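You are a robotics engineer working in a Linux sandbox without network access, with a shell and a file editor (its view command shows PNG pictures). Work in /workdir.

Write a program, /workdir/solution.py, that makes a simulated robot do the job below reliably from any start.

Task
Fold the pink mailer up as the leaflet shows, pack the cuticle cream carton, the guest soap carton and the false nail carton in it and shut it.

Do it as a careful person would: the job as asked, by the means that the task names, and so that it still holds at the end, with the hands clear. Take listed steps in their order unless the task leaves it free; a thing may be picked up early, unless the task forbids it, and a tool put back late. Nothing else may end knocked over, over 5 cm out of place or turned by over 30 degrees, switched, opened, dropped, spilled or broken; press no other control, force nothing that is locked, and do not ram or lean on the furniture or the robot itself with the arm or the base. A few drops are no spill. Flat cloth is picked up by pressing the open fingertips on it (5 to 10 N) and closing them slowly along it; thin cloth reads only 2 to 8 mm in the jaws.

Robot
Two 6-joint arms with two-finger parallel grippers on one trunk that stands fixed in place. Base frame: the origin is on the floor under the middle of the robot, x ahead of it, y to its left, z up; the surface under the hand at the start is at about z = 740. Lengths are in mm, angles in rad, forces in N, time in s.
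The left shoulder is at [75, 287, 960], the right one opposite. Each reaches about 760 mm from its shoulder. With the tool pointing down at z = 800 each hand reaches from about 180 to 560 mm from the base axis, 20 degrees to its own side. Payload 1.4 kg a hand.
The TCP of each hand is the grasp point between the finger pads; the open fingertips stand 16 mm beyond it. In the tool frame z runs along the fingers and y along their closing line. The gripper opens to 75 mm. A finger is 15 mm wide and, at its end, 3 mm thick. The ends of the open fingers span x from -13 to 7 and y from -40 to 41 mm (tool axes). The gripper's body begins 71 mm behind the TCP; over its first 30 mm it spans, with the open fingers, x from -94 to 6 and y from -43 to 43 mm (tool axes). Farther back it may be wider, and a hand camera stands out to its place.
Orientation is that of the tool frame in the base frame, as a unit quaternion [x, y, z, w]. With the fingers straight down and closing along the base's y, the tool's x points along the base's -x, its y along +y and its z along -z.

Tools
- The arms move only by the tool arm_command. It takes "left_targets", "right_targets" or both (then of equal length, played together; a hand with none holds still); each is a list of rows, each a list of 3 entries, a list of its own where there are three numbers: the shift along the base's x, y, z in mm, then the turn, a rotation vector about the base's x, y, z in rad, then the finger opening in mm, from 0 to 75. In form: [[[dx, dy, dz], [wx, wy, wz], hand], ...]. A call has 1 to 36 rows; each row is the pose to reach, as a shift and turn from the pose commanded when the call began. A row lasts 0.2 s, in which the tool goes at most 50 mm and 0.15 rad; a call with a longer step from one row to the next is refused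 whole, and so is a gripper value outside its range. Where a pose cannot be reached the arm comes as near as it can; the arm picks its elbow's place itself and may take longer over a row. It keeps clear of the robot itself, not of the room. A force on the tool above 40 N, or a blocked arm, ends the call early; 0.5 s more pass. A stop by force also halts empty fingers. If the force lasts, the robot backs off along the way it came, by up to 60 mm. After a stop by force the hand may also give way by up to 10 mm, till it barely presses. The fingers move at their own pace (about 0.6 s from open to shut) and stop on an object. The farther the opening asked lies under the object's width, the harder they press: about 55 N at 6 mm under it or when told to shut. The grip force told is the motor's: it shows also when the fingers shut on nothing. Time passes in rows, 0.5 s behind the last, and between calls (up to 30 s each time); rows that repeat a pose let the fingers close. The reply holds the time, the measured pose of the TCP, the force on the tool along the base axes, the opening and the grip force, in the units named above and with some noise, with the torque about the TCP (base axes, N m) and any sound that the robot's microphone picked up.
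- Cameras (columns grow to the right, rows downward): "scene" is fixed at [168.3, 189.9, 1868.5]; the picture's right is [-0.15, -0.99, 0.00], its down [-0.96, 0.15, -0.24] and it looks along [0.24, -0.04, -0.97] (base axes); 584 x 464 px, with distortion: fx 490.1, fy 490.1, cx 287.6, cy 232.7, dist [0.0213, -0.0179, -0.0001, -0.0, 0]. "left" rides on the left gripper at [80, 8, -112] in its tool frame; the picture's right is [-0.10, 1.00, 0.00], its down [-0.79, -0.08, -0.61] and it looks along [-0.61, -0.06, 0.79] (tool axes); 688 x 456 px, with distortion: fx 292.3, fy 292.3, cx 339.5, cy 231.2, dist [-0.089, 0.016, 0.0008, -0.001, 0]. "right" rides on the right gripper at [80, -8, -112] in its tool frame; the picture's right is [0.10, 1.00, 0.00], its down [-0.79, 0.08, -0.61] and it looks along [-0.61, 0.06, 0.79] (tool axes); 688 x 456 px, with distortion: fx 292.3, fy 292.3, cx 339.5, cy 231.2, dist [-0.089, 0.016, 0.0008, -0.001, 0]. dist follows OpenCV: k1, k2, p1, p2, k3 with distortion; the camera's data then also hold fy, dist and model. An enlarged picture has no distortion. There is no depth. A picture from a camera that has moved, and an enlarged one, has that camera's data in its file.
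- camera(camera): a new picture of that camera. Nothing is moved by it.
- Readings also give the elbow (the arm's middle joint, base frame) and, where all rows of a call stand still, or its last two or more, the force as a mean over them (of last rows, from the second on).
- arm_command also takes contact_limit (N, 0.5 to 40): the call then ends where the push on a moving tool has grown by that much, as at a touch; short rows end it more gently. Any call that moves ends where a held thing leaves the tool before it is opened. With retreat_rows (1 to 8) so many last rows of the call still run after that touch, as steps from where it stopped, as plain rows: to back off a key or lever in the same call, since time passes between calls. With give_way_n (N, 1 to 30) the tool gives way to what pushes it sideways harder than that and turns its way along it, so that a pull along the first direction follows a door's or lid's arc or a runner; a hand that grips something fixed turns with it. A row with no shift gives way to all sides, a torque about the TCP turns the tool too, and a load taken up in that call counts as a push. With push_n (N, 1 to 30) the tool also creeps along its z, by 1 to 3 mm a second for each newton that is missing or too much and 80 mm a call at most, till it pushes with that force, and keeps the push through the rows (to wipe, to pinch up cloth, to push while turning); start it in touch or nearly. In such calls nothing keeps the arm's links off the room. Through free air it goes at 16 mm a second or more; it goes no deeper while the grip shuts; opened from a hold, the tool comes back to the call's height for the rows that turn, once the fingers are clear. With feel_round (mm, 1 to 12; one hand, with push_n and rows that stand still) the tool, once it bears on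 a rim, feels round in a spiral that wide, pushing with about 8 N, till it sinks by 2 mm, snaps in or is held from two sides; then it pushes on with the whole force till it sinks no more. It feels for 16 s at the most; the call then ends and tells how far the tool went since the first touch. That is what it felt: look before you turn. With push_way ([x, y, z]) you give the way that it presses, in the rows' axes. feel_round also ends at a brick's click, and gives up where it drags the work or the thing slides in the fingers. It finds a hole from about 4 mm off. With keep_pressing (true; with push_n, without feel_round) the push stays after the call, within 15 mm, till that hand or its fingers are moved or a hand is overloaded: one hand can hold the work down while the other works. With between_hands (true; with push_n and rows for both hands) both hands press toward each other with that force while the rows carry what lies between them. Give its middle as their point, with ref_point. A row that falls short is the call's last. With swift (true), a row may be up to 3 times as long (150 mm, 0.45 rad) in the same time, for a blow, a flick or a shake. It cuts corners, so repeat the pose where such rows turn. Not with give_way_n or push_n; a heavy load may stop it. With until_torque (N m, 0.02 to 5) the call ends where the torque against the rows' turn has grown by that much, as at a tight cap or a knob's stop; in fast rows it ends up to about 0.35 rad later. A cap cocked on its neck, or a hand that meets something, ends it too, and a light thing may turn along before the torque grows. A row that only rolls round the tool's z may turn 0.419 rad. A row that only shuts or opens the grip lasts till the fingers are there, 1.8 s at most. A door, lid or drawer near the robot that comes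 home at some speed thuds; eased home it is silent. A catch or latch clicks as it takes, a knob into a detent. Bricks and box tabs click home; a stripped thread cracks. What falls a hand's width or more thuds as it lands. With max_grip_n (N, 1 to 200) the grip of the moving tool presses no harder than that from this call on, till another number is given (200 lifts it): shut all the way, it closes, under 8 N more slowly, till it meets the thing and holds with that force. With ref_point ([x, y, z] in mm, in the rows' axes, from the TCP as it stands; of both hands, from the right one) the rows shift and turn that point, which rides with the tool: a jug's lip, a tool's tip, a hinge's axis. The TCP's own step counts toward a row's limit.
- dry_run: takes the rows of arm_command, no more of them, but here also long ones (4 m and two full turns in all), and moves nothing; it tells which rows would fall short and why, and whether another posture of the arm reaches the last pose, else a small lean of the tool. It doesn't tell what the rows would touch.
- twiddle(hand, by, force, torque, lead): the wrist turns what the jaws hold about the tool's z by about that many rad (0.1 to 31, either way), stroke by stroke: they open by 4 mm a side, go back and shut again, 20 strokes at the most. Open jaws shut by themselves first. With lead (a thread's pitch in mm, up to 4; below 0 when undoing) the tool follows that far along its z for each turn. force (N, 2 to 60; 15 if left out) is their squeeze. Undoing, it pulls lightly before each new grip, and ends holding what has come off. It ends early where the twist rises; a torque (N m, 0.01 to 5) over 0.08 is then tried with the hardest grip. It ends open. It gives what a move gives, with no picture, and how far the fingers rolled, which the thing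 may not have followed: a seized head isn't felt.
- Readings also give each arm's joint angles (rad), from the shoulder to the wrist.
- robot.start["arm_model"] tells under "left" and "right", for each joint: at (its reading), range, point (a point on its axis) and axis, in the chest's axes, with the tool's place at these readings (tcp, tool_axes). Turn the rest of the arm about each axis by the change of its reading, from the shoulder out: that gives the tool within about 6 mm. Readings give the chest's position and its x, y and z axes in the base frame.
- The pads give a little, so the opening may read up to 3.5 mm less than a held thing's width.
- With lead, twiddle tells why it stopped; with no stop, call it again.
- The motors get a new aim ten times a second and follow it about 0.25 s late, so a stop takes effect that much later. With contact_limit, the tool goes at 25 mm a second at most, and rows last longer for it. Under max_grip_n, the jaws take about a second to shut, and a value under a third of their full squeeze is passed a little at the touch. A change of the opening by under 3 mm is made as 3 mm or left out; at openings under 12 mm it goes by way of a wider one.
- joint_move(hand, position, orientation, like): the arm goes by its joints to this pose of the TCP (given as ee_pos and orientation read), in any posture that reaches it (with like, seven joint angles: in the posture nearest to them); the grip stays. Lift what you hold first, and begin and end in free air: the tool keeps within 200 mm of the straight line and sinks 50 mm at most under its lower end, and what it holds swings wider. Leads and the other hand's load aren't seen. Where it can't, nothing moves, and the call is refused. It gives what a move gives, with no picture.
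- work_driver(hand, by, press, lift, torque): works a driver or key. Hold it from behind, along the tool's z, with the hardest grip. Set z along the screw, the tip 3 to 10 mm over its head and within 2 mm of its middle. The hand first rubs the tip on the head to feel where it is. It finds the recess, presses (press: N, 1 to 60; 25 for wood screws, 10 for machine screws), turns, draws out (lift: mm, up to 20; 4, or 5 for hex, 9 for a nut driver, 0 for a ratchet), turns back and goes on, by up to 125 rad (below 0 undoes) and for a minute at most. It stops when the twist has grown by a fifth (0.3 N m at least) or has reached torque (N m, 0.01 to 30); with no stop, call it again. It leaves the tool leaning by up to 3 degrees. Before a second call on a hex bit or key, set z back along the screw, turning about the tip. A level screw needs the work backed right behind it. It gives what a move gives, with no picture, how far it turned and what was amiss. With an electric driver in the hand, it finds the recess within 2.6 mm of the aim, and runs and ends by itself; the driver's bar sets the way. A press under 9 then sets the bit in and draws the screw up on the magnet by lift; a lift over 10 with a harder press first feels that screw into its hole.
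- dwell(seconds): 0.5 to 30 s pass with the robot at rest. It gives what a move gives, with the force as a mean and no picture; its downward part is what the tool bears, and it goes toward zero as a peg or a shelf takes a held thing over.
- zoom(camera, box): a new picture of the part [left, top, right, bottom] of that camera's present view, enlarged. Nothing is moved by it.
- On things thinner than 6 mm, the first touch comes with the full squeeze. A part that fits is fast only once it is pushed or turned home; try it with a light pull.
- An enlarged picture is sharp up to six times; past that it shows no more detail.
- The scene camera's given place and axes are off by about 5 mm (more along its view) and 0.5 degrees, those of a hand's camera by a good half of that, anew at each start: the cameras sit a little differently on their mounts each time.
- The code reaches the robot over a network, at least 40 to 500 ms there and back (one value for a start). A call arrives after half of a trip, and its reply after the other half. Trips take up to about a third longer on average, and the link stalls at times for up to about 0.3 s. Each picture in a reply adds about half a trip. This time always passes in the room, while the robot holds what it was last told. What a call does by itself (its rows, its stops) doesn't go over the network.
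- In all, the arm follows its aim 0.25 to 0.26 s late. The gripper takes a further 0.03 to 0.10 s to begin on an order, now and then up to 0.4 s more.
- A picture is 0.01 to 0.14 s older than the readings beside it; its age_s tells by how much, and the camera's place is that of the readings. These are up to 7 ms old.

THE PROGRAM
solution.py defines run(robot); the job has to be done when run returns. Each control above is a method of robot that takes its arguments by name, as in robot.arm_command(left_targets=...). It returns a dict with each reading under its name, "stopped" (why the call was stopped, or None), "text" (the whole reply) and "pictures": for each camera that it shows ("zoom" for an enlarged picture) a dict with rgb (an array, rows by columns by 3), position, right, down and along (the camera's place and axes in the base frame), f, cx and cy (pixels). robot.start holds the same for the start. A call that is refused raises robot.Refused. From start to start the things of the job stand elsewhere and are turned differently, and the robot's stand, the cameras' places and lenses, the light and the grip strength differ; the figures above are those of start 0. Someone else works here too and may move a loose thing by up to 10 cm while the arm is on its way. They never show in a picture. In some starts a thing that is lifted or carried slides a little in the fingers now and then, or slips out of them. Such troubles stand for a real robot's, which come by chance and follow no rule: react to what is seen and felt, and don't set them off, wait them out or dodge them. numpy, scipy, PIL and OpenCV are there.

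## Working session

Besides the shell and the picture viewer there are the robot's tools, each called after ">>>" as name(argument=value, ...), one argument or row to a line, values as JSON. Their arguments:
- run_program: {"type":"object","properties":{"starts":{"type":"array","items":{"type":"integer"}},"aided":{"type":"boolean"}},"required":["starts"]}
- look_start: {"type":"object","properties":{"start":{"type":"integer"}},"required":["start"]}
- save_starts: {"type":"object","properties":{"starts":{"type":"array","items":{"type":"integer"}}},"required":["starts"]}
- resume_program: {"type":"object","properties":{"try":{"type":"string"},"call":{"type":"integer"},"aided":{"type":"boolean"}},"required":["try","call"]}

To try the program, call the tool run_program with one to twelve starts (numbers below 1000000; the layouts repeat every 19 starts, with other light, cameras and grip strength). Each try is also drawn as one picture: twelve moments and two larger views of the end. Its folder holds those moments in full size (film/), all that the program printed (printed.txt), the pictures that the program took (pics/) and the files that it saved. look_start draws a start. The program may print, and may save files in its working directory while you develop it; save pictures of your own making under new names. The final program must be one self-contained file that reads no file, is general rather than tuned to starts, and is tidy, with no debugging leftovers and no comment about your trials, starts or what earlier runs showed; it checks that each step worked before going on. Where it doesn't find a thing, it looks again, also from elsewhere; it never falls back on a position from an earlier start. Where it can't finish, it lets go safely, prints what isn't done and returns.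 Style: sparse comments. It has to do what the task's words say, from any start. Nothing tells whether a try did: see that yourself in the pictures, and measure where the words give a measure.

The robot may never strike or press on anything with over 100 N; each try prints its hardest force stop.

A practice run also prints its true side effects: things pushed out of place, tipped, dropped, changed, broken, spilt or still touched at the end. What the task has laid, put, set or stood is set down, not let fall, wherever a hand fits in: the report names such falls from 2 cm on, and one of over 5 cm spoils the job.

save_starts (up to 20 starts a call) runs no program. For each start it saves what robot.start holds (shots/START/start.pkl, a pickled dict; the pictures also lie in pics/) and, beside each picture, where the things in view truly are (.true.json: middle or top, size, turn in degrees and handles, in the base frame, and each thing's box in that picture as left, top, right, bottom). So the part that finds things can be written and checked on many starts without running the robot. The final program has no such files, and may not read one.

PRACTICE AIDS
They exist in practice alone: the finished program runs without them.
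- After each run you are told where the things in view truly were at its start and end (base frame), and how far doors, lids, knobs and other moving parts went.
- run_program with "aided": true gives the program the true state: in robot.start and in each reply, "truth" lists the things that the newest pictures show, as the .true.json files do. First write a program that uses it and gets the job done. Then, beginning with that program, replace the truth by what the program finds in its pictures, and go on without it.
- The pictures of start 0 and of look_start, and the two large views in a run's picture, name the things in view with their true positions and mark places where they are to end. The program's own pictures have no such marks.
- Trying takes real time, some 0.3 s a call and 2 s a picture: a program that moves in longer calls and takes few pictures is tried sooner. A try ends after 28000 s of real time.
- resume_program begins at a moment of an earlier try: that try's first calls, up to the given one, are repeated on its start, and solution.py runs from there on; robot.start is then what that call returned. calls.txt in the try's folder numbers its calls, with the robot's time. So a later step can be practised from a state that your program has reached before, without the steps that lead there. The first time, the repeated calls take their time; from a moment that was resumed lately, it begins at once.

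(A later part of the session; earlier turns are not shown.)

```bash
cd /workdir; cat dev/c7_strokes.py; cat dev/c8_job.py
```

```text
class Arc:
    """The circle that a panel's edge follows about a level hinge, against a moment in N mm."""

    def __init__(self, hinge, out, radius, moment=0.0):
        self.pivot, self.out, self.radius, self.moment = vec(*hinge, BOARD / 2), out, radius, moment

    def way(self, angle):
        return self.out * np.cos(np.radians(angle)) + UP * np.sin(np.radians(angle))

    def at(self, angle, short=0.0, behind=BOARD / 2):
        return self.pivot + (self.radius - short) * self.way(angle) - behind * self.way(angle + 90)

    def aimed(self, finger, lean, ahead=0.0):
        """A hand that closes in the arc's plane, that finger outermost, its tips swung inward by lean."""
        return turn(np.cross(UP, self.out), lean) @ aimed(bearing(self.out) - 90 * finger, ahead)


def peel(hand, arc, finger, lifts, inset, squeeze, ahead=0.0):
    """Pins a flat panel down at its hinge with one finger and levers its edge up with the other."""
    def pose(angle, grip, squeeze=0):
        return Pose(foot, arc.aimed(finger, 3 - angle, ahead), grip, -finger, -UP * 15, squeeze).resting()

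    foot = arc.pivot - arc.out * inset + UP * BOARD / 2
    on = pose(0, 75).but(force=(0, 0, 0))
    hand.approach(on.but(UP * 40))
    hand.land(on, 15)
    foot = foot + hand.goal.tip - on.tip
    push, span = dict(push_n=20, push_way=[0, 0, -1]), arc.radius + inset
    for lift in lifts:
        hand.move(*[pose(0, span, 20)] * 7, max_grip_n=squeeze, **push)
        hand.move(pose(lift, span, 20), speed=6, **push)
        hand.move(pose(lift / 2, span, 20), pose(lift / 3, 75), pose(lift / 3, 75), pose(0, 75), speed=3, **push)
    hand.leave(UP * 40)


def sweep(hand, arc, finger, start, top, end, leans, grips, bite, depth, gap=6):
    """Sets a pad against a raised edge, swings that over to `top` and lets it back as far as `end`."""
    def pose(angle, share, held):
        lean = np.interp(angle, *leans)
        push = arc.way(angle + 90) * arc.moment / arc.radius * share - arc.way(angle) * bite * ramp(angle, 70, 30) * held
        return Pose(arc.at(angle) - depth * arc.way(max(90 - lean, angle)), arc.aimed(finger, lean),
                    np.interp(angle, *grips), finger, push)

    first = pose(start, 0, 0).but(arc.out * gap)
    hand.approach(first.but(UP * 50))
    hand.move(first, first)
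    hand.settle()
    hand.move(*[pose(start, 0.3, 0.8)] * 3, speed=6)
    hand.move(*(pose(a, ramp(a, start - 20, start + 20), 1) for a in np.linspace(start, top, 30)), speed=12)
    if end < top:
        hand.move(*(pose(a, ramp(a, end, top), 0) for a in np.linspace(top, end, 12)), speed=20)
        hand.leave(arc.out * 6 + UP * (depth + 15))


def overbend(hand, pose, pushes):
    """Forces a wall over, step by step, until its ears give; then eases it back upright."""
    for angle, newtons in pushes:
        try:
            hand.move(pose(angle, newtons), speed=4)
        except Blocked:
            break
    hand.move(*(pose(a, 4.5 * ramp(a, 85, 160)) for a in np.linspace(angle, 79, 14)), speed=12)


def flat_way(angle):
    return heading(angle)[:2]


def on_side(outer, top, inner, r):
    """Width and height of a point on the inner wall's outside, r from its hinge."""
    angle = outer + top + inner
    return (vec(88.3, BOARD / 2) + 63.1 * flat_way(outer) + 6.6 * flat_way(outer + top) + r * flat_way(angle)
            - BOARD / 2 * flat_way(angle + 90))


def side_pose(s, at, lean, grip, finger, force=(0, 0)):
    """A hand that closes across a side wall, its tips swung inward by lean; finger 1 is the outer one."""
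    x, ahead = (-18, 22 + 0.6 * max(0, lean - 28)) if s > 0 else (-12, 28)
    return Pose((x, s * at[0], at[1]), turn(-s * X, lean) @ aimed(0, ahead), grip, finger * s,
                (0, s * force[0], force[1]))


def lift_side(hand, s, outer, inner):
    """Lifts a side flap upright by its peeled edge, so that it stays half raised."""
    def pose(angle, share, inward=0.0):
        angles = angle, 7 * share, inner + 9 * share
        slope = sum(angles)
        lean = np.interp(slope, (10, 80, 150), (32, 22, 30))
        at = on_side(*angles, 60.4) - np.interp(slope, (20, 90), (7, 15)) * flat_way(max(90 - lean, slope))
        return side_pose(s, at, lean, np.interp(slope, (30, 70), (50, 28)), 1,
                         1.3 * share * flat_way(slope + 90) - inward * flat_way(angle + 4))

    hook = pose(outer, 0, 2.5)
    on, level = hook.but(s * Y * 10, force=(0, 0, 0)), 0 * UP
    hand.approach(on.but(UP * 40))
    if hook.tip[2] < 14:
        on = on.but(-UP * on.tip[2]).resting()
        hand.land(on, 4)
        level = UP * (hand.goal.tip[2] - on.tip[2])
    hand.move(*[on.but(level + UP)] * 2)
    hand.settle()
    hand.move(*[hook.but(UP * (hand.goal.tip[2] - hook.tip[2]))] * 3, speed=5)
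    hand.move(*(pose(a, ramp(a, outer, outer + 25), 2.5 * ramp(a, 45, 15)).but(level)
                for a in np.linspace(outer + 2, 88, 16)), speed=9)
    hand.move(*(pose(a, ramp(a, 42, 88)) for a in np.linspace(88, 36, 8)), speed=12)
    hand.leave(s * Y * 25 + UP * 20)


def roll_side(hand, s, outer, top, inner):
    """Stands the outer wall up and rolls the inner one down, the other finger propping the outer wall.

    The push starts close to the two creases: farther out only the inner one would bend.
    """
    def pose(outer, top, inner, lean, force, r=15, grip=None):
        at = on_side(outer, top, inner, r)
        return side_pose(s, at, lean, grip or (91.2 - at[0]) / np.cos(np.radians(lean)), -1, force)

    first = pose(outer, top, inner, 55, (0, 0), grip=30)
    hand.approach(first.but(s * Y * 45 + UP * 22))
    hand.move(*[first.but(s * Y * 12)] * 2)
    hand.settle()
    rise = [pose(a, top + 3 * k, inner + 3 * k, 55, k * 1.8 * flat_way(a + 100), grip=30)
            for a, k in zip(np.linspace(outer, 89, 8), np.minimum(np.arange(8) / 3, 1))]
    curl = [pose(90, a, max(inner, 16) + a / 10, lean, force, r) for a, lean, force, r in (
        (22, 53, (-5, -3.5), 15), (45, 43, (-3.5, -5), 15), (68, 30, (-2.5, -5.5), 16), (90, 15, (-2.5, -5.5), 19))]
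    for part in (rise, curl[:2], curl[2:],
                 [pose(90, 92, 45, 5, (-3, -4), 25), pose(90, 92, 60, 0, (-4, -3), 31)],
                 [pose(90, 92, 70, 0, (-5, -2), 34), pose(90, 92, 80, 0, (-6, -2), 36)]):
        hand.move(*part, speed=6, max_grip_n=30)


def seat_side(hand, s):
    """Pinches the rolled wall low down, draws its tab into the slot and presses its top flat."""
    astride = side_pose(s, (80, 30), 0, 29, 0)
    hand.move(astride, astride, *[astride.but(-UP * 13)] * 2, speed=4)
    hand.settle()
    low = astride.but(s * Y * 5 - UP * 13, grip=0)
    hand.move(*[low] * 7, max_grip_n=36)
    for squeeze, sink in ((15, 4), (8, 7)):
        with suppress(Blocked):
            hand.move(hand.goal, hand.goal, *[low.but(-UP * sink, force=(0, s * 3, -1.6 * squeeze))] * 3,
                      speed=2, max_grip_n=squeeze)
    hand.move(hand.now().but(grip=0), *[hand.now().but(grip=30)] * 4)
    on = side_pose(s, (72, 66), 38, 0, 0).but(X * 10)
    hand.move(hand.goal.but(UP * 74), on.but(UP * 18), on.but(UP * 18))
    hand.move(on.but(UP * 7), on.but(UP * 7))
    hand.settle()
    hand.move(on, on.but(force=-UP * 10), speed=4)
    hand.move(on.but(-UP * 2, force=-UP * 19))
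    hand.move(on.but(UP * 16), on.but(UP * 18, R=astride.R))


class Job(Bench):
    """Each step names its next action from what was last seen, or None once it is done."""

    def __init__(self, robot):
        super().__init__(robot)
        self.steps = [('measuring the mailer', 'next_measure'),
                      ('standing up the back wall', 'next_back'),
                      ('standing up the front wall', 'next_front'),
                      ('folding the left side', 'next_side', 1),
                      ('folding the right side', 'next_side', -1),
                      *((f'packing the {carton.name}', 'next_pack', i) for i, carton in enumerate(self.cartons)),
                      ('folding the wings and shutting the lid', 'next_shut')]
        self.tries, self.attempt = {}, 0
        self.measured, self.locked = False, set()

    def work(self):
        self.arms.swing({hand.arm: [hand.home] for hand in (self.left, self.right)})
        while self.steps:
            self.advance()

    def advance(self):
        _, choice, *arguments = self.steps[0]
        action = getattr(self, choice)(*arguments)
        if not action:
            return self.steps.pop(0)
        self.attempt = self.tries[action] = self.tries.get(action, -1) + 1
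        if self.attempt > 5:
            raise Failed(f'{action[0].__name__.replace("_", " ")} has failed six times')
        try:
            action[0](*action[1:])
        except Failed as trouble:
            print(f'Trying again: {trouble}.')
            self.recover()

    def clear(self):
        """Lets go of everything and takes both hands away."""
        for hand in sorted((self.left, self.right), key=lambda hand: hand.holding):
            for step in (hand.free if hand.holding else hand.back_out, hand.park):
                try:
                    step()
                except Failed:
                    hand.pinching = False

    def recover(self):
        self.clear()
        if self.measured:
            loose = [name for name in BLANK.index if self.spread(name)]
            self.doubt(12, **dict.fromkeys(loose, 15))
            for hand in (self.left, self.right):
                try:
                    self.survey(hand)
                    hand.park()
                except Failed:
                    self.clear()

    def next_measure(self):
        return None if self.measured else (self.measure,)

    def measure(self):
        self.forget()
        if not self.find():
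            raise Failed('the flat mailer cannot be found')
        self.find_cartons()
        self.calibrate(self.left, [((30, 0, 200), (0, 0, 0)), ((30, 30, 110), (-50, 10, 0)),
                                   ((20, 0, 100), (40, 10, 0)), ((30, -60, 80), (-20, 10, 30))])
        self.lay(self.flat_site(), 7, 3)
        self.calibrate(self.left, [((60, 0, 90), (0, 25, -25)), ((30, -60, 80), (-20, 10, 30)),
                                   ((-30, 0, 70), (-80, 0, 20)), ((0, 60, 70), (70, 0, -20)),
                                   ((80, 0, 70), (-10, 20, 0)), ((10, 70, 80), (-15, 25, -48))])
        self.calibrate(self.right, [((20, -150, 150), (60, 15, 0)), ((20, -90, 100), (30, 20, 25)),
                                    ((0, -80, 100), (100, 28, -20)), ((20, -20, 90), (70, 42, 0)),
                                    ((0, -120, 70), (0, 5, 30)), ((20, -60, 80), (135, 15, -38)),
                                    ((10, -90, 80), (15, 28, 50))])
        self.freeze()
        self.measured = True

    def flat_site(self):
        return self.site(self.left, 351, 260, -15, 238)

    def hold_flap(self):
        self.lay(self.flat_site())
        self.right.hold(Pose((0, -187, BOARD), aimed(90, 35), 75), 24)
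        self.fix(floor=0)

    def next_back(self):
        if self['back'] < 20:
            return (self.peel_front if self['front'] < 8 else self.tip_floor),
        if self['back'] < 83:
            return (self.swing_back if self['back'] < 58 else self.force_back),

    def peel_front(self):
        self.lay(self.flat_site(), 10)
        with self.folding(self.left, 6, dict(front=13)):
            peel(self.left, Arc((-51.5, 40), -X, 62.1), 1, (20, 36), 6, 10)

    def tip_floor(self):
        """Creases the back wall by lifting the floor against it, for the lid's far edge is out of reach."""
        self.lay(self.flat_site())
        self.right.hold(Pose((97, -55, BOARD), aimed(100, 42)), 24)
        self.expect(1, floor=self['back'])
        arc, down = Arc((51.5, -45), -X, 162, 380), Arc((51.5, -60), -X, 55)
        start = max(4.5, np.degrees(np.arcsin((self.on('front', -113.6, 0)[2] - BOARD / 2) / arc.radius)))
        with self.folding(self.left, 10, dict(back=32, floor=0), 8, front=5, lid=1):
            sweep(self.left, arc, 1, start, 88, 22, ((0, 60), (3, 10)), ((20, 50), (75, 14)), 3 + self.attempt / 2, 12)
            self.left.move(self.left.goal.but(Y * 60 + UP * 50))
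            self.left.park()
            self.right.leave(UP * 70)
            self.right.move(*(Pose(down.at(a, 0, 0), aimed(90, 40)) for a in (70, 45, 30, 15, 8)), speed=12)
            self.right.leave(UP * 40)

    def swing_back(self):
        self.hold_flap()
        with self.folding(self.left, 10, dict(back=68), lid=4, wingL=3, bearL=5, bearR=5):
            sweep(self.left, Arc((51.5, 100), X, 149, 280), -1, self['back'] + 0.6 * self['lid'], 142, 65,
                  ((30, 90), (0, 5)), ((40, 80), (75, 30)), 1.5, 20, 13)

    def force_back(self):
        """The fingertip bends the back wall over while the gripper's body bears the lid along."""
        def pose(angle, newtons):
            tip = arc.at(max(angle, 122), 0, 4)
            if angle < 122:
                tip[0] = max(51.5 + (tip[2] + up) / np.tan(np.radians(angle)) + half
                             for up, half in ((0, 4), (89, 54), (160, 48)))
            return Pose(tip, aimed(90, -10), force=arc.way(angle + 90) * newtons)

        self.hold_flap()
        hand, arc, start = self.left, Arc((51.5, 15), X, 52), min(self['back'], 76)
        with self.folding(hand, 8, dict(back=90, bearL=-38, bearR=-38), 4, lid=3, wingL=2):
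            hand.approach(pose(start - 4, 0).but(Y * 170))
            hand.move(pose(start - 4, 0))
            hand.move(*(pose(a, 3 * ramp(a, start, 122)) for a in np.linspace(start, 122, 10)), speed=12)
            overbend(hand, pose, ((140, 8), (150, 14), (157, 18), (162, 20), (166, 20), (169, 20)))
            hand.leave(vec(10, 0, 50), vec(10, 180, 50), speed=35)

    def next_front(self):
        if self['front'] < 83:
            return (self.peel_front if self['front'] < 7 else self.force_front),

    def force_front(self):
        def pose(angle, newtons):
            return Pose(arc.at(angle, 11), arc.aimed(1, np.interp(angle, (80, 140), (10, 20))), 28, 1,
                        arc.way(angle + 90) * newtons)

        self.hold_flap()
        hand, arc = self.left, Arc((-51.5, -55), -X, 62.1, 300)
        with self.folding(hand, 8, dict(front=88, fearL=-35, fearR=-35), 4):
            sweep(hand, arc, 1, self['front'], 142, 142, ((20, 90, 170), (3, 12, 20)), ((30, 70), (75, 28)), 3.9, 11)
            overbend(hand, pose, ((150, 8), (156, 12), (161, 14), (165, 14), (168, 14)))
            hand.leave(UP * 50 - X * 8)

    def steady(self, s, site=(355, 235, 15), lean=0):
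        """Has one hand hold the mailer for work on a side; gives the other hand."""
        if s < 0:
            self.carry(self.site(self.right, *site, 238))
            return self.right
        self.lay(self.flat_site(), 30, 8)
        self.right.hold(Pose((-15, -54, BOARD), aimed(90, 39)), 27)
        self.right.move(self.right.goal.but(R=aimed(90, 39, lean)), speed=3)
        self.right.bear()
< truncated lines 312-331 >
...l, so that it springs back square."""
        ear, end = wall[0] + 'ear' + SIDE[s], 1 if wall == 'back' else -1

        def aim(angle):
            if wall == 'back':
                return rz(s * 30 * ramp(angle, 60, 150)) @ turn(-s * X, 56) @ aimed(0, 23)
            if s > 0:
                return aimed(90, -30, 13 * ramp(angle, 120, 165))
            return aimed(*vec(-30, 22, 48) + ramp(angle, 40, 150) * vec(13, -22, 12))

        def pose(angle, share):
            def at(z):
                return self.on(ear, end * 71, s * (85 + np.interp(angle, (0, 40, 120, 160), (37, 33, 33, 36))), z,
                               **{wall: lean - 4 * ramp(angle, 100, 160), ear: angle})
            tip = at(-6.5)
            if angle < 0:
                tip[1] = s * max(s * tip[1], 108)
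            return Pose(tip, aim(angle), force=(at(1) - at(0)) * 2.6 * share)

        hand = self.steady(s, (355, 235, 15) if wall == 'back' else (398, 225, 28), 11.5 * end)
        lean, start, out = min(self[wall], 89) - 2, min(self[ear] - 19, 10), s * Y * 40
        first = pose(start, 0).but(X * end * 16)
        with self.folding(hand, 12, {ear: 88}, 2, **{wall: 5}):
            hand.approach(first.but(out * 1.2 + UP * 30))
            hand.move(first.but(out * 0.8), first.but(out * 0.4), first, first, speed=15)
            hand.settle()
            hand.track([pose(a, ramp(a, start + 14, start + 28)) for a in (*np.linspace(start, 164, 22), 164, 164)], 8)
            hand.move(*(pose(a, ramp(a, 90, 170)) for a in np.linspace(164, 70, 8)), pose(70, 0).but(out * 1.5),
                      speed=10)

    def right_front(self):
        hand, first = self.steady(1), Pose((-85, 50, 52), aimed(90, -15))
        with self.folding(hand, 4, dict(front=88), 1):
            hand.approach(first.but(UP * 40))
            hand.move(first, first)
            hand.settle()
            hand.track([first.but(X * (d + 1.5 * self.attempt), force=X) for d in (18, 23, 25.5, 25.5)], 6, 1, 10)
            hand.move(first, first.but(Y * 40 + UP * 30), speed=12)

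    def right_back(self):
        hand, first = self.steady(1), Pose((98, 108, 105), aimed(0, 15, -40))
        with self.folding(hand, 4, dict(back=88), 1, lid=1, wingL=2):
            hand.approach(first.but(Y * 70 + UP * 40))
            hand.move(first, first)
            hand.settle()
            hand.track([first.but(-X * (d + 2.5 * self.attempt)) for d in (13, 20, 25, 25)], 6, 1, 10)
            hand.move(first.but(-X * 15), first.but(vec(-15, 70, 40)), speed=8)

    def peel_side(self, s):
        hand = self.steady(s)
        with self.folding(hand, 5, {'inner' + SIDE[s]: 9}, 2):
            peel(hand, Arc((-20 if s > 0 else -12, s * 153), s * Y, 65.4), s, (22, 31), 4, 7, 22 if s > 0 else 28)

    def raise_side(self, s):
        hand, names = self.steady(s), [name + SIDE[s] for name in ('outer', 'top', 'inner')]
        with self.folding(hand, 6, dict(zip(names, (41, 2, 11))), 2):
            lift_side(hand, s, max(self[names[0]], 0), np.clip(self[names[1]] + self[names[2]], 6, 20))

    def lock_side(self, s):
        hand, names = self.steady(s), [name + SIDE[s] for name in ('outer', 'top', 'inner')]
        clicks = self.arms.clicks
        with self.folding(hand, 4, dict(zip(names, (90, 94, 86))), 2, front=2, back=2):
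            if self[names[0]] < 80:
                roll_side(hand, s, *(self[name] for name in names))
                self.seen[[3 + BLANK.index[name] for name in names]] = 52, 45, 58
            else:
                hand.approach(side_pose(s, (80, 85), 0, 29, 0))
            seat_side(hand, s)
        if (self.arms.clicks > clicks or self.attempt > 1) and self[names[0]] > 84:
            self.locked.add(s)
            self.fix(**dict(zip(names, (90, 94.5, 85.5))), **{end + 'ear' + SIDE[s]: 89.5 for end in 'fb'})

    def box_site(self):
        return self.site(self.right, 345, 145, -10, 115)

    def packed(self, carton):
        return (abs(self.local(carton.p)[:2]) < (44, 66)).all()

    def next_pack(self, i):
        return None if self.packed(self.cartons[i]) else (self.pack, i)

    def grasp(self, carton):
        """A pose with the open fingers astride a lying carton."""
        tip = carton.p - UP * (carton.size[2] / 2 - 4.5)
        poses = [self.unplaced(Pose(tip, aimed(bearing(carton.R[:, 0]) + flip, ahead), carton.size[1:].max() + 16))
                 for ahead in (20, 12, 4) for flip in (0, 180)]
        for pose in poses:
            placed = self.right.placed(pose)
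            if self.right.reaches(pose, pose.but(UP * 45)) and Room(self.right).gaps(
                    self.right.arm.joints(placed), pose.grip)[[0, 2]].min() > -3:
                return self.unplaced(placed).resting()
        raise Failed(f'the {carton.name} cannot be grasped where it lies')

    def pick(self, carton):
        """Takes the carton up; gives its place and axes in the tool frame."""
        hand = self.right
        for again in range(4):
            hand.go(self.grasp(carton).but(UP * 45))
            hand.settle()
            before = carton.p
            if not carton.locate(self.view('right')) and again < 2:
                self.seek(carton)
            elif norm(carton.p - before) < 15:
                break
        else:
            raise Failed(f'the {carton.name} does not stay in its place')
        pose = self.grasp(carton)
        hand.move(pose.but(UP * 25), pose.but(UP * 25))
        hand.settle()
        hand.move(pose, pose, speed=10)
        hand.move(*[pose.but(grip=0)] * 8, max_grip_n=10)
        if abs(hand.arm.opening - carton.size[2]) < abs(hand.arm.opening - carton.size[1]):
            carton.size[1:] = carton.size[:0:-1].copy()
        if abs(hand.arm.opening + 1 - carton.size[1]) > 5:
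            raise Failed(f'the grasp has missed the {carton.name}')
        at = hand.arm.now()
        hand.move(pose.but(UP * 40, grip=0), speed=20)
        along = unit(np.cross(at.R[:, 1], UP))
        axes = np.c_[along, at.R[:, 1], np.cross(along, at.R[:, 1])]
        return (carton.p - at.tip) @ at.R * (1, 0, 1), at.R.T @ axes

    def pack(self, i):
        hand, carton = self.right, self.cartons[i]
        if self.off(self.box_site(), 25, 8):
            self.carry(self.box_site())
        self.left.park()
        try:
            p, R = self.pick(carton)
            spot = Pose((-4, (0, -40, 35)[i], 85), aimed(90, 20))
            hand.go(spot, load=True)
            hand.settle()
            view, at = self.look(hand)[0], hand.arm.now()
            carton.p, carton.R = at.tip + at.R @ p, at.R @ R
            if hand.arm.opening < 10 or not carton.follow(view, held=True):
                raise Failed(f'the {carton.name} has slipped out')
            self.set_down(carton, spot, (carton.p - at.tip) @ at.R, at.R.T @ carton.R)
            if i == 0:
                self.shove(carton)
        except Failed:
            self.put_back(carton)
            raise
        hand.go(Pose((-25, -30, 150), aimed(90, 12), 40))
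        view = self.look(hand)[0]
        if not carton.follow(view) and not carton.locate(view):
            self.seek(carton)

    def set_down(self, carton, spot, p, R):
        """Lowers the held carton onto the floor at a spot, or onto what lies there."""
        corners = carton.corners(spot.R @ p, spot.R @ R)
        low, high = corners.min(0), corners.max(0)
        ground = BOARD
        for other in self.cartons:
            box = self.local(other.corners())
            gap = abs(box.mean(0) - spot.tip) - (np.ptp(box, axis=0) + high - low) / 2
            if other is not carton and gap[:2].max() < -4:
                ground = max(ground, box[:, 2].max())
        middle = (low + high) / 2
        down = spot.but(tip=(*(spot.tip - middle)[:2], ground + max(0.5 - low[2], 4)))
        hand, aside = self.right, Y * 3 * (spot.tip[1] > 0)
        hand.move(*[down.but(UP * 70)] * 2)
        hand.move(down.but(UP * 40), *[down.but(UP * 22 + aside)] * 2, speed=12)
        hand.settle()
        hand.move(down.but(UP * 10 + aside), down, down, speed=4)
        carton.p = self.point(vec(*spot.tip[:2], ground + carton.size[2] / 2))
        carton.R = rz(self.place[2] + 90)
        down = down.but(grip=carton.size[1] + 6)
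        hand.move(*[down] * 4, down.but(UP * 30), speed=10)

    def shove(self, carton):
        """Slides a carton against the back wall, where the fingers cannot set it down."""
        hand, half = self.right, carton.size[1] / 2
        first = Pose((-15 - half, 0, BOARD + 7), aimed(90, 25, 8))
        last = Pose((44 - 2 * half, 0, BOARD + 7), aimed(90, 25, -14))
        hand.move(*[hand.goal.but(grip=0)] * 2, first.but(UP * 25), first, speed=10)
        hand.track([first.toward(last, share) for share in (0.3, 0.6, 0.85, 1, 1)], 8, 1)
        hand.move(last.but(vec(-12, 0, 10)), Pose((-4, 0, 80), aimed(90, 25)), speed=20)
        carton.p = self.point(vec(49 - half, 0, BOARD + carton.size[2] / 2))

    def put_back(self, carton):
        """After a failed move, lowers a carton that is still held before letting go, and looks for it."""
        hand = self.right
        if hand.arm.goal.grip == 0 and hand.arm.opening > 10:
            at = hand.now().but(grip=0)
            try:
                hand.move(at.but(tip=(*at.tip[:2], 6)), speed=5, contact_limit=8)
            except Blocked:
                pass
            hand.move(*[hand.now().but(grip=hand.arm.opening + 8)] * 4)
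        hand.leave(UP * 70)
        hand.arm.trail = []
        self.seek(carton)

    def next_shut(self):
        if self['lid'] > 86:
            return None
        if self['wingR'] < 82:
            return self.fold_wing, -1
        if self['flap'] < 35:
            return self.fold_flap,
        return (self.fold_wing, 1) if self['wingL'] < 82 else (self.shut,)

    def hold_box(self, s):
        """Has one hand hold the box where it leaves the lid to the other; gives that one."""
        if s < 0 or self.off(self.box_site(), 25, 8):
            self.carry(self.box_site())
        if s > 0 and not self.right.pinching:
            self.left.park()
            self.right.pinch(Pose((-51.5, -5, 24), aimed(90, 25, 2), 22), 30, (0, 6))
            self.right.move(self.right.now().but(grip=0, force=(2, 0, -20)))
        return self.left if s > 0 else self.right

    def fold_wing(self, s):
        """Forks a wing, folds it and pinches it flat against the lid, so that it springs back square."""
        hand, wing, R = self.hold_box(s), 'wing' + SIDE[s], aimed(90, -47 if s > 0 else 66)

        def pose(angle):
            def at(z):
                give = (14 if s > 0 else 6) * np.interp(angle, (-10, 25, 70, 120), (0, 1, 1, 0))
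                return self.on(wing, 160.7, s * 111, z, lid=self['lid'] + give, **{wing: angle})
            return Pose(at(-4.5), R, 38, 1, (at(1) - at(0)) * 4 * ramp(angle, 0, 25))

        out = s * Y * 50
        with self.folding(hand, 10, {wing: 90}, 2, lid=5):
            hand.approach(pose(-25).but(out * 1.5 + UP * 30))
            hand.move(pose(-25).but(out), pose(-25), pose(-25), speed=15)
            hand.settle()
            for start, end in ((-10, 60), (70, 135)):
                hand.track([pose(a) for a in np.linspace(start, end, 8)], 8)
            flat = Pose(self.on('lid', 160.7, s * 45, 2), R)
            hand.move(flat.but(grip=24), *[flat] * 5, speed=5, max_grip_n=15)
            hand.move(flat.but(grip=22), flat.but(out * 0.3 - X * 8, grip=36), flat.but(out * 1.1 - X * 8, grip=38),
                      flat.but(out * 2.4, grip=38), speed=8)

    def fold_flap(self):
        """Pinches the tuck flap from the side and rolls it forward; the lid leans back as it does."""
        hand = self.hold_box(-1)

        def pose(angle, lid, grip=0, back=0, push=0.0):
            R = turn(-Y, angle + lid) @ aimed(90, 30)
            tip = self.on('flap', 246.2, -30, 0, flap=angle, lid=lid) - R[:, 2] * back
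            return Pose(tip, R, grip, 0, vec(4, 0, -1) * push)

        with self.folding(hand, 8, dict(flap=59, lid=-16), 2, wingR=3):
            hand.approach(pose(self['flap'], self['lid'], 50, 45).but(-Y * 40))
            start = vec(self['flap'], self['lid'])
            hand.move(pose(*start, 50, 45), pose(*start, 50), *[pose(*start)] * 7, speed=15, max_grip_n=25)
            hand.track([pose(a, lid, push=ramp(a, 0, 40)) for a, lid in np.linspace(start, (112, -40), 13)[1:]], 10, 3)
            hand.move(*(pose(a, lid, push=a > 70) for a, lid in np.linspace((112, -40), (62, -18), 6)),
                      *[pose(62, -18, 40)] * 3, pose(62, -18, 40, 50), speed=15)

    def shut(self):
        """With one finger on the flap and one on the lid, leads flap and wings in and presses the lid down."""
        def fork(lid, flap, share=1.0, gap=0):
            def at(panel, x, z):
                return self.on(panel, x, -10, z, lid=lid, flap=flap)
            R = turn(-Y, 34 * ramp(lid, 20, 70)) @ aimed(90, 34)
            tip, normal = at('flap', 244.2, -1.4 - 3 * ramp(flap + lid, 125, 90)), at('lid', 190, 1) - at('lid', 190, 0)
            grip = (tip - at('lid', 190, -1.4 - gap)) @ normal / (R[:, 1] @ normal)
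            push = 2.8 * normal * (gap == 0) + 3 * (at('flap', 230, 1) - at('flap', 230, 0))
            return Pose(tip, R, min(grip, 75), 1, share * push)

        def press(lid, newtons):
            def at(z):
                return self.on('lid', 184.2, -10, z, lid=lid)
            return Pose(at(-2.4), turn(-Y, 30 * ramp(lid, 76, 66)) @ aimed(90, 34), 38 + 14 * ramp(lid, 66, 72), -1,
                        (at(1) - at(0)) * newtons)

        if self.off(self.box_site(), 25, 8):
            self.carry(self.box_site())
        self.left.hold(Pose((-5, 86, 66), aimed(0, 12, -33)), 22)
        hand, lid, flap = self.right, self['lid'], self['flap']
        first = fork(lid, flap, 0, 8)
        with self.folding(hand, 4, dict(lid=90, flap=90), flap=10):
            hand.approach(first.but(-first.R[:, 2] * 35))
            hand.move(first, speed=10)
            hand.track([fork(lid + k * max(-lid, 0), flap + k * (112 - flap), k, 4) for k in np.linspace(0.15, 1, 6)], 8)
            way = (10, 115), (20, 116), (30, 117), (40, 118), (50, 118), (57, 118), (62, 117), (66, 115)
            for part in (way[:3], way[3:6], way[6:]):
                hand.track([fork(*angles) for angles in part if angles[0] > lid], 8, 1)
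            hand.move(press(67, 3), press(72, 3), press(76, 3), speed=5)
            hand.move(press(82, 3).resting(), press(88, 4).resting(), speed=5)
            hand.move(press(91, 10), press(91, 10), speed=5)
            hand.leave(UP * 10, vec(0, -100, 60), speed=8)
            self.left.park()
            self.seen[[3 + BLANK.index[name] for name in ('lid', 'flap')]] = 30, 60


def run(robot):
    job = Job(robot)
    try:
        job.work()
    except Failed as trouble:
        print(f'Stopped: {trouble}. Not done: {"; ".join(step[0] for step in job.steps)}.')
    job.clear()
```

```bash
cd /workdir; sed -n 150,185p dev/c8_job.py; cat dev/c4_room.py dev/c5_carton.py; cat dev/mk.sh
```

```text
    def steady(self, s, site=(355, 235, 15), lean=0):
        """Has one hand hold the mailer for work on a side; gives the other hand."""
        if s < 0:
            self.carry(self.site(self.right, *site, 238))
            return self.right
        self.lay(self.flat_site(), 30, 8)
        self.right.hold(Pose((-15, -54, BOARD), aimed(90, 39)), 27)
        self.right.move(self.right.goal.but(R=aimed(90, 39, lean)), speed=3)
        self.right.bear()
        self.doubt(back=3, front=1)
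        return self.left

    def next_side(self, s):
        outer, top, inner = (self[name + SIDE[s]] for name in ('outer', 'top', 'inner'))
        if s in self.locked:
            return None
        if outer > 8:
            return (self.lock_side if outer > 30 else self.raise_side), s
        for wall in ('back', 'front')[::s]:
            if self[wall[0] + 'ear' + SIDE[s]] < (79 if s > 0 else 74):
                return self.tuck_ear, s, wall
        if s > 0 and self['front'] < 85.5:
            return self.right_front,
        if s > 0 and self['back'] < 85.5:
            return self.right_back,
        return (self.peel_side if inner + top < 5 else self.raise_side), s

    def tuck_ear(self, s, wall):
        """Pushes an ear in from behind, nearly flat against its wall, so that it springs back square."""
        ear, end = wall[0] + 'ear' + SIDE[s], 1 if wall == 'back' else -1

        def aim(angle):
            if wall == 'back':
                return rz(s * 30 * ramp(angle, 60, 150)) @ turn(-s * X, 56) @ aimed(0, 23)
            if s > 0:
def spheres(arm, q, grip, load=False):
    """Centres and radii of balls that stand for a hand, its camera and its forearm."""
    balls = [(x, s * (grip / 2 + 1.5 + 0.2 * d), 18 - d, 1.5 + 0.2 * d)
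             for d in range(0, 63, 9) for s in (1, -1)
             for x in np.linspace(5 - 0.2 * d, 6 + 0.2 * d - np.interp(d, (0, 17, 35, 53, 62), (10, 27, 42, 69, 98)),
                                  2 + d // 20)]
    balls += [(x, y, z, 8) for x in np.linspace(-87, -1, 6) for y in np.linspace(-45, 45, 6) for z in (-78, -94)]
    balls += [(-44, 0, z, 35) for z in (-110, -140, -170)]
    balls += [(81, 0, -118, 34), (40, 0, -137, 18), (10, 0, -137, 18)]
    if load:
        balls += [(x, 0, 10 + x * 0.45, 22) for x in (-28, 0, 28)]
    balls = np.array(balls)
    p, R = arm.true(q)
    joints = arm.chain.fk(q)[2]
    links = np.r_[np.linspace(joints[2], joints[3], 6), joints[4:5]]
    return np.r_[p + balls[:, :3] @ R.T, links], np.r_[balls[:, 3], [40] * 5, 54, 47]


class Room:
    """Finds ways for a hand past the mailer, the table with the cartons, the trunk and the other arm."""

    MARGIN = vec(16, 25, 10, 18)

    def __init__(self, hand, load=False):
        self.bench, self.arm, self.load = hand.bench, hand.arm, load
        self.frames = self.bench.frames()
        other = hand.other.arm
        self.other = spheres(other, other.q, other.opening)
        self.cartons = [carton.p[:2] for carton in self.bench.cartons if carton.p is not None]

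    def gaps(self, q, grip):
        points, radii = spheres(self.arm, q, grip, self.load)
        R, t = self.frames
        flat = (points - t[:, None]) @ R
        mailer = np.hypot(np.maximum(BLANK.beside(flat), 0), flat[..., 2]).min(0)
        ground = TABLE + np.interp(cdist(points[:, :2], self.cartons).min(1), (50, 110), (23, 0)) if self.cartons else TABLE
        trunk = np.max([points[:, 0] - 168, points[:, 2] - 865, abs(points[:, 1]) - 260], axis=0)
        other = (cdist(points, self.other[0]) - self.other[1]).min(1)
        return (np.array([mailer, points[:, 2] - ground, trunk, other]) - radii).min(1)

    def stations(self, pose):
        away = heading(bearing(pose.tip - self.bench.point(X * 30)))
        side = Y * np.sign(self.arm.chain.foot[1])
        front = -heading(self.bench.place[2])
        for shift in (UP * 45, pose.R[:, 2] * -60, UP * 100, UP * 170, away * 50 + UP * 20, away * 100 + UP * 60,
                      away * 170 + UP * 90, side * 90 + UP * 70, side * 180 + UP * 90, side * 260 + UP * 120,
                      front * 50 + UP * 80, front * 60 + side * 110 + UP * 110):
            yield self.arm.leaned(pose.but(shift, force=(0, 0, 0)))

    def way(self, goal):
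        """The shortest clear chain of even joint moves to the goal."""
        arm = self.arm
        if not arm.reaches(goal, slack=0.01):
            raise Failed(f'the {arm.name} hand cannot reach {goal.tip.round()}')
        ends = [arm.goal, goal]
        home = Pose(arm.chain.foot * (1, 1.3, 0) + (280, 0, TABLE + 170), aimed())
        poses = ends + [pose.but(grip=goal.grip, finger=goal.finger, squeeze=goal.squeeze)
                        for pose in (*self.stations(arm.goal), *self.stations(goal), home) if arm.reaches(pose)]
        joints = np.array([arm.joints(pose) for pose in poses])
        length = norm((joints[:, None] - joints) * (2, 2, 2, 1, 1, 0.5)) + 0.1
        at_ends = [(pose.tcp, self.gaps(q, pose.grip) - 2) for pose, q in zip(ends, joints)]

        def clear(i, j, margin):
            for share in np.random.default_rng(0).permutation(np.linspace(0, 1, int(length[i, j] * 14) + 3)):
                q = joints[i] + share * (joints[j] - joints[i])
                tcp = arm.true(q)[0]
                need = np.min([margin] + [gaps + 0.15 * norm(tcp - p) for p, gaps in at_ends], axis=0)
                if (self.gaps(q, poses[i].grip + share * (poses[j].grip - poses[i].grip)) < need).any():
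                    return False
            return True

        for margin in (self.MARGIN, self.MARGIN / 3):
            queue, done = [(0, 0, [0])], set()
            while queue:
                _, cost, way = heapq.heappop(queue)
                last = way[-1]
                if last in done or last and not clear(way[-2], last, margin):
                    continue
                if last == 1:
                    return [poses[i] for i in way[1:]]
                done.add(last)
                for i in set(range(len(poses))) - done:
                    heapq.heappush(queue, (cost + length[last, i] + length[i, 1], cost + length[last, i], way + [i]))
        raise Failed(f'the {arm.name} hand finds no clear way')


class Carton:
    """A carton and its place in the base frame; its x runs along its length."""

    FOOT = TABLE + 3.5

    def __init__(self, name, colour, size):
        self.name, self.colour, self.size = name, colour, vec(*size)
        self.p, self.R = None, np.eye(3)

    def corners(self, p=None, R=None):
        p, R = (self.p, self.R) if p is None else (p, R)
        return p + (np.array(list(product((-0.5, 0.5), repeat=3))) * self.size) @ R.T

    def blobs(self, view):
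        """Outlines of the patches of its colour, with their parts that are pale from glare or dark from shade."""
        sure, tint = (cv2.morphologyEx(np.uint8(masks[self.colour]), cv2.MORPH_OPEN, np.ones((2, 2)))
                      for masks in (view.colours, view.tints))
        labels = cv2.connectedComponents(tint)[1]
        mask = cv2.morphologyEx(np.uint8(np.isin(labels, labels[sure > 0])), cv2.MORPH_CLOSE, np.ones((5, 5)))
        hulls = map(cv2.convexHull, cv2.findContours(mask, cv2.RETR_EXTERNAL, cv2.CHAIN_APPROX_SIMPLE)[0])
        return [hull for hull in hulls if cv2.contourArea(hull) > 40]

    def shape(self, view, p, R):
        hull = cv2.convexHull(np.int32(view.project(self.corners(p, R)) * 8))
        return cv2.fillConvexPoly(np.zeros(view.light.shape, np.uint8), hull, 1, shift=3)

    def match(self, view, blobs, posed, steps, starts=((0, 0, 0),)):
        """The best of the poses posed(a, b, c), and how alike that and the blobs are."""
        colour = np.zeros(view.light.shape, np.uint8)
        cv2.fillPoly(colour, blobs, 1)
        weights = np.float32(np.select([colour > 0, view.robot > 0, view.colours['pink']], [1, 0, -0.35], -1))

        def score(x):
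            return float(np.vdot(weights, self.shape(view, *posed(*x))))

        best, x = max((score(x), x) for x in starts)
        for scale in (1, 0.5, 0.25, 0.12):
            for _ in range(12):
                tried = max((score(y), tuple(y)) for y in x + scale * np.r_[np.diag(steps), -np.diag(steps)])
                if tried[0] <= best + 2:
                    break
                best, x = tried
        return best / max(colour.sum(), 0.5 * self.shape(view, *posed(*x)).sum(), 1), *posed(*x)

    def locate(self, view, foot=FOOT):
        """Finds the carton lying anywhere in the picture."""
        found = []
        for blob in self.blobs(view):
            p = view.lift(vec(*cv2.minAreaRect(blob)[0]), foot + self.size[2] / 2)
            area = cv2.contourArea(blob) * (norm(p - view.p) / view.f[0]) ** 2
            if 120 < p[0] < 680 and abs(p[1]) < 460 and 350 < area < 7000:
                share, p, R = self.match(view, [blob], lambda x, y, a: (p + (x, y, 0), rz(a)), (5, 5, 8),
                                         [(0, 0, a) for a in range(0, 180, 15)])
                if share > 0.55:
                    found.append((share - (0 if self.p is None else norm(p - self.p) / 1000), p, R))
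        if found:
            _, self.p, self.R = max(found, key=lambda f: f[0])
        return bool(found)

    def follow(self, view, held=False):
        """Finds the carton near where it is thought to be: lying, or between the fingers."""
        def posed(a, b, angle):
            if held:
                return self.p + self.R @ (a, 0, b), self.R @ turn(Y, angle)
            return self.p + (a, b, 0), rz(angle) @ self.R

        shape = self.shape(view, self.p, self.R)
        blobs = [blob for blob in self.blobs(view) if (cv2.fillConvexPoly(0 * shape, blob, 1) & shape).any()]
        share, p, R = self.match(view, blobs, posed, (3, 3, 3))
        if share > 0.6:
            self.p, self.R = p, R
        return share > 0.6


#!/bin/bash
# mk.sh [-o] [-s stop_regex] [-r run_prefix call] | mk.sh final
cd /workdir
if [ "$1" = final ]; then cat dev/c[0-9]_*.py > solution.py; python3 -m py_compile solution.py; exit; fi
O=False; S=; R=; P=
while [ -n "$1" ]; do case $1 in
 -o) O=True; shift;; -p) P=$2; shift 2;; -s) S=$2; shift 2;;
 -r) R=$(ls -d /workdir/runs/$2*/ck/$(printf %04d $3)_* | head -1); echo $R; shift 3;; esac; done
cat dev/c[0-9]_*.py dev/dev.py > solution.py
echo "OVERRIDE, STOP, RESUME, PROBE = $O, '$S', '$R', '$P'" >> solution.py
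python3 -m py_compile solution.py
```

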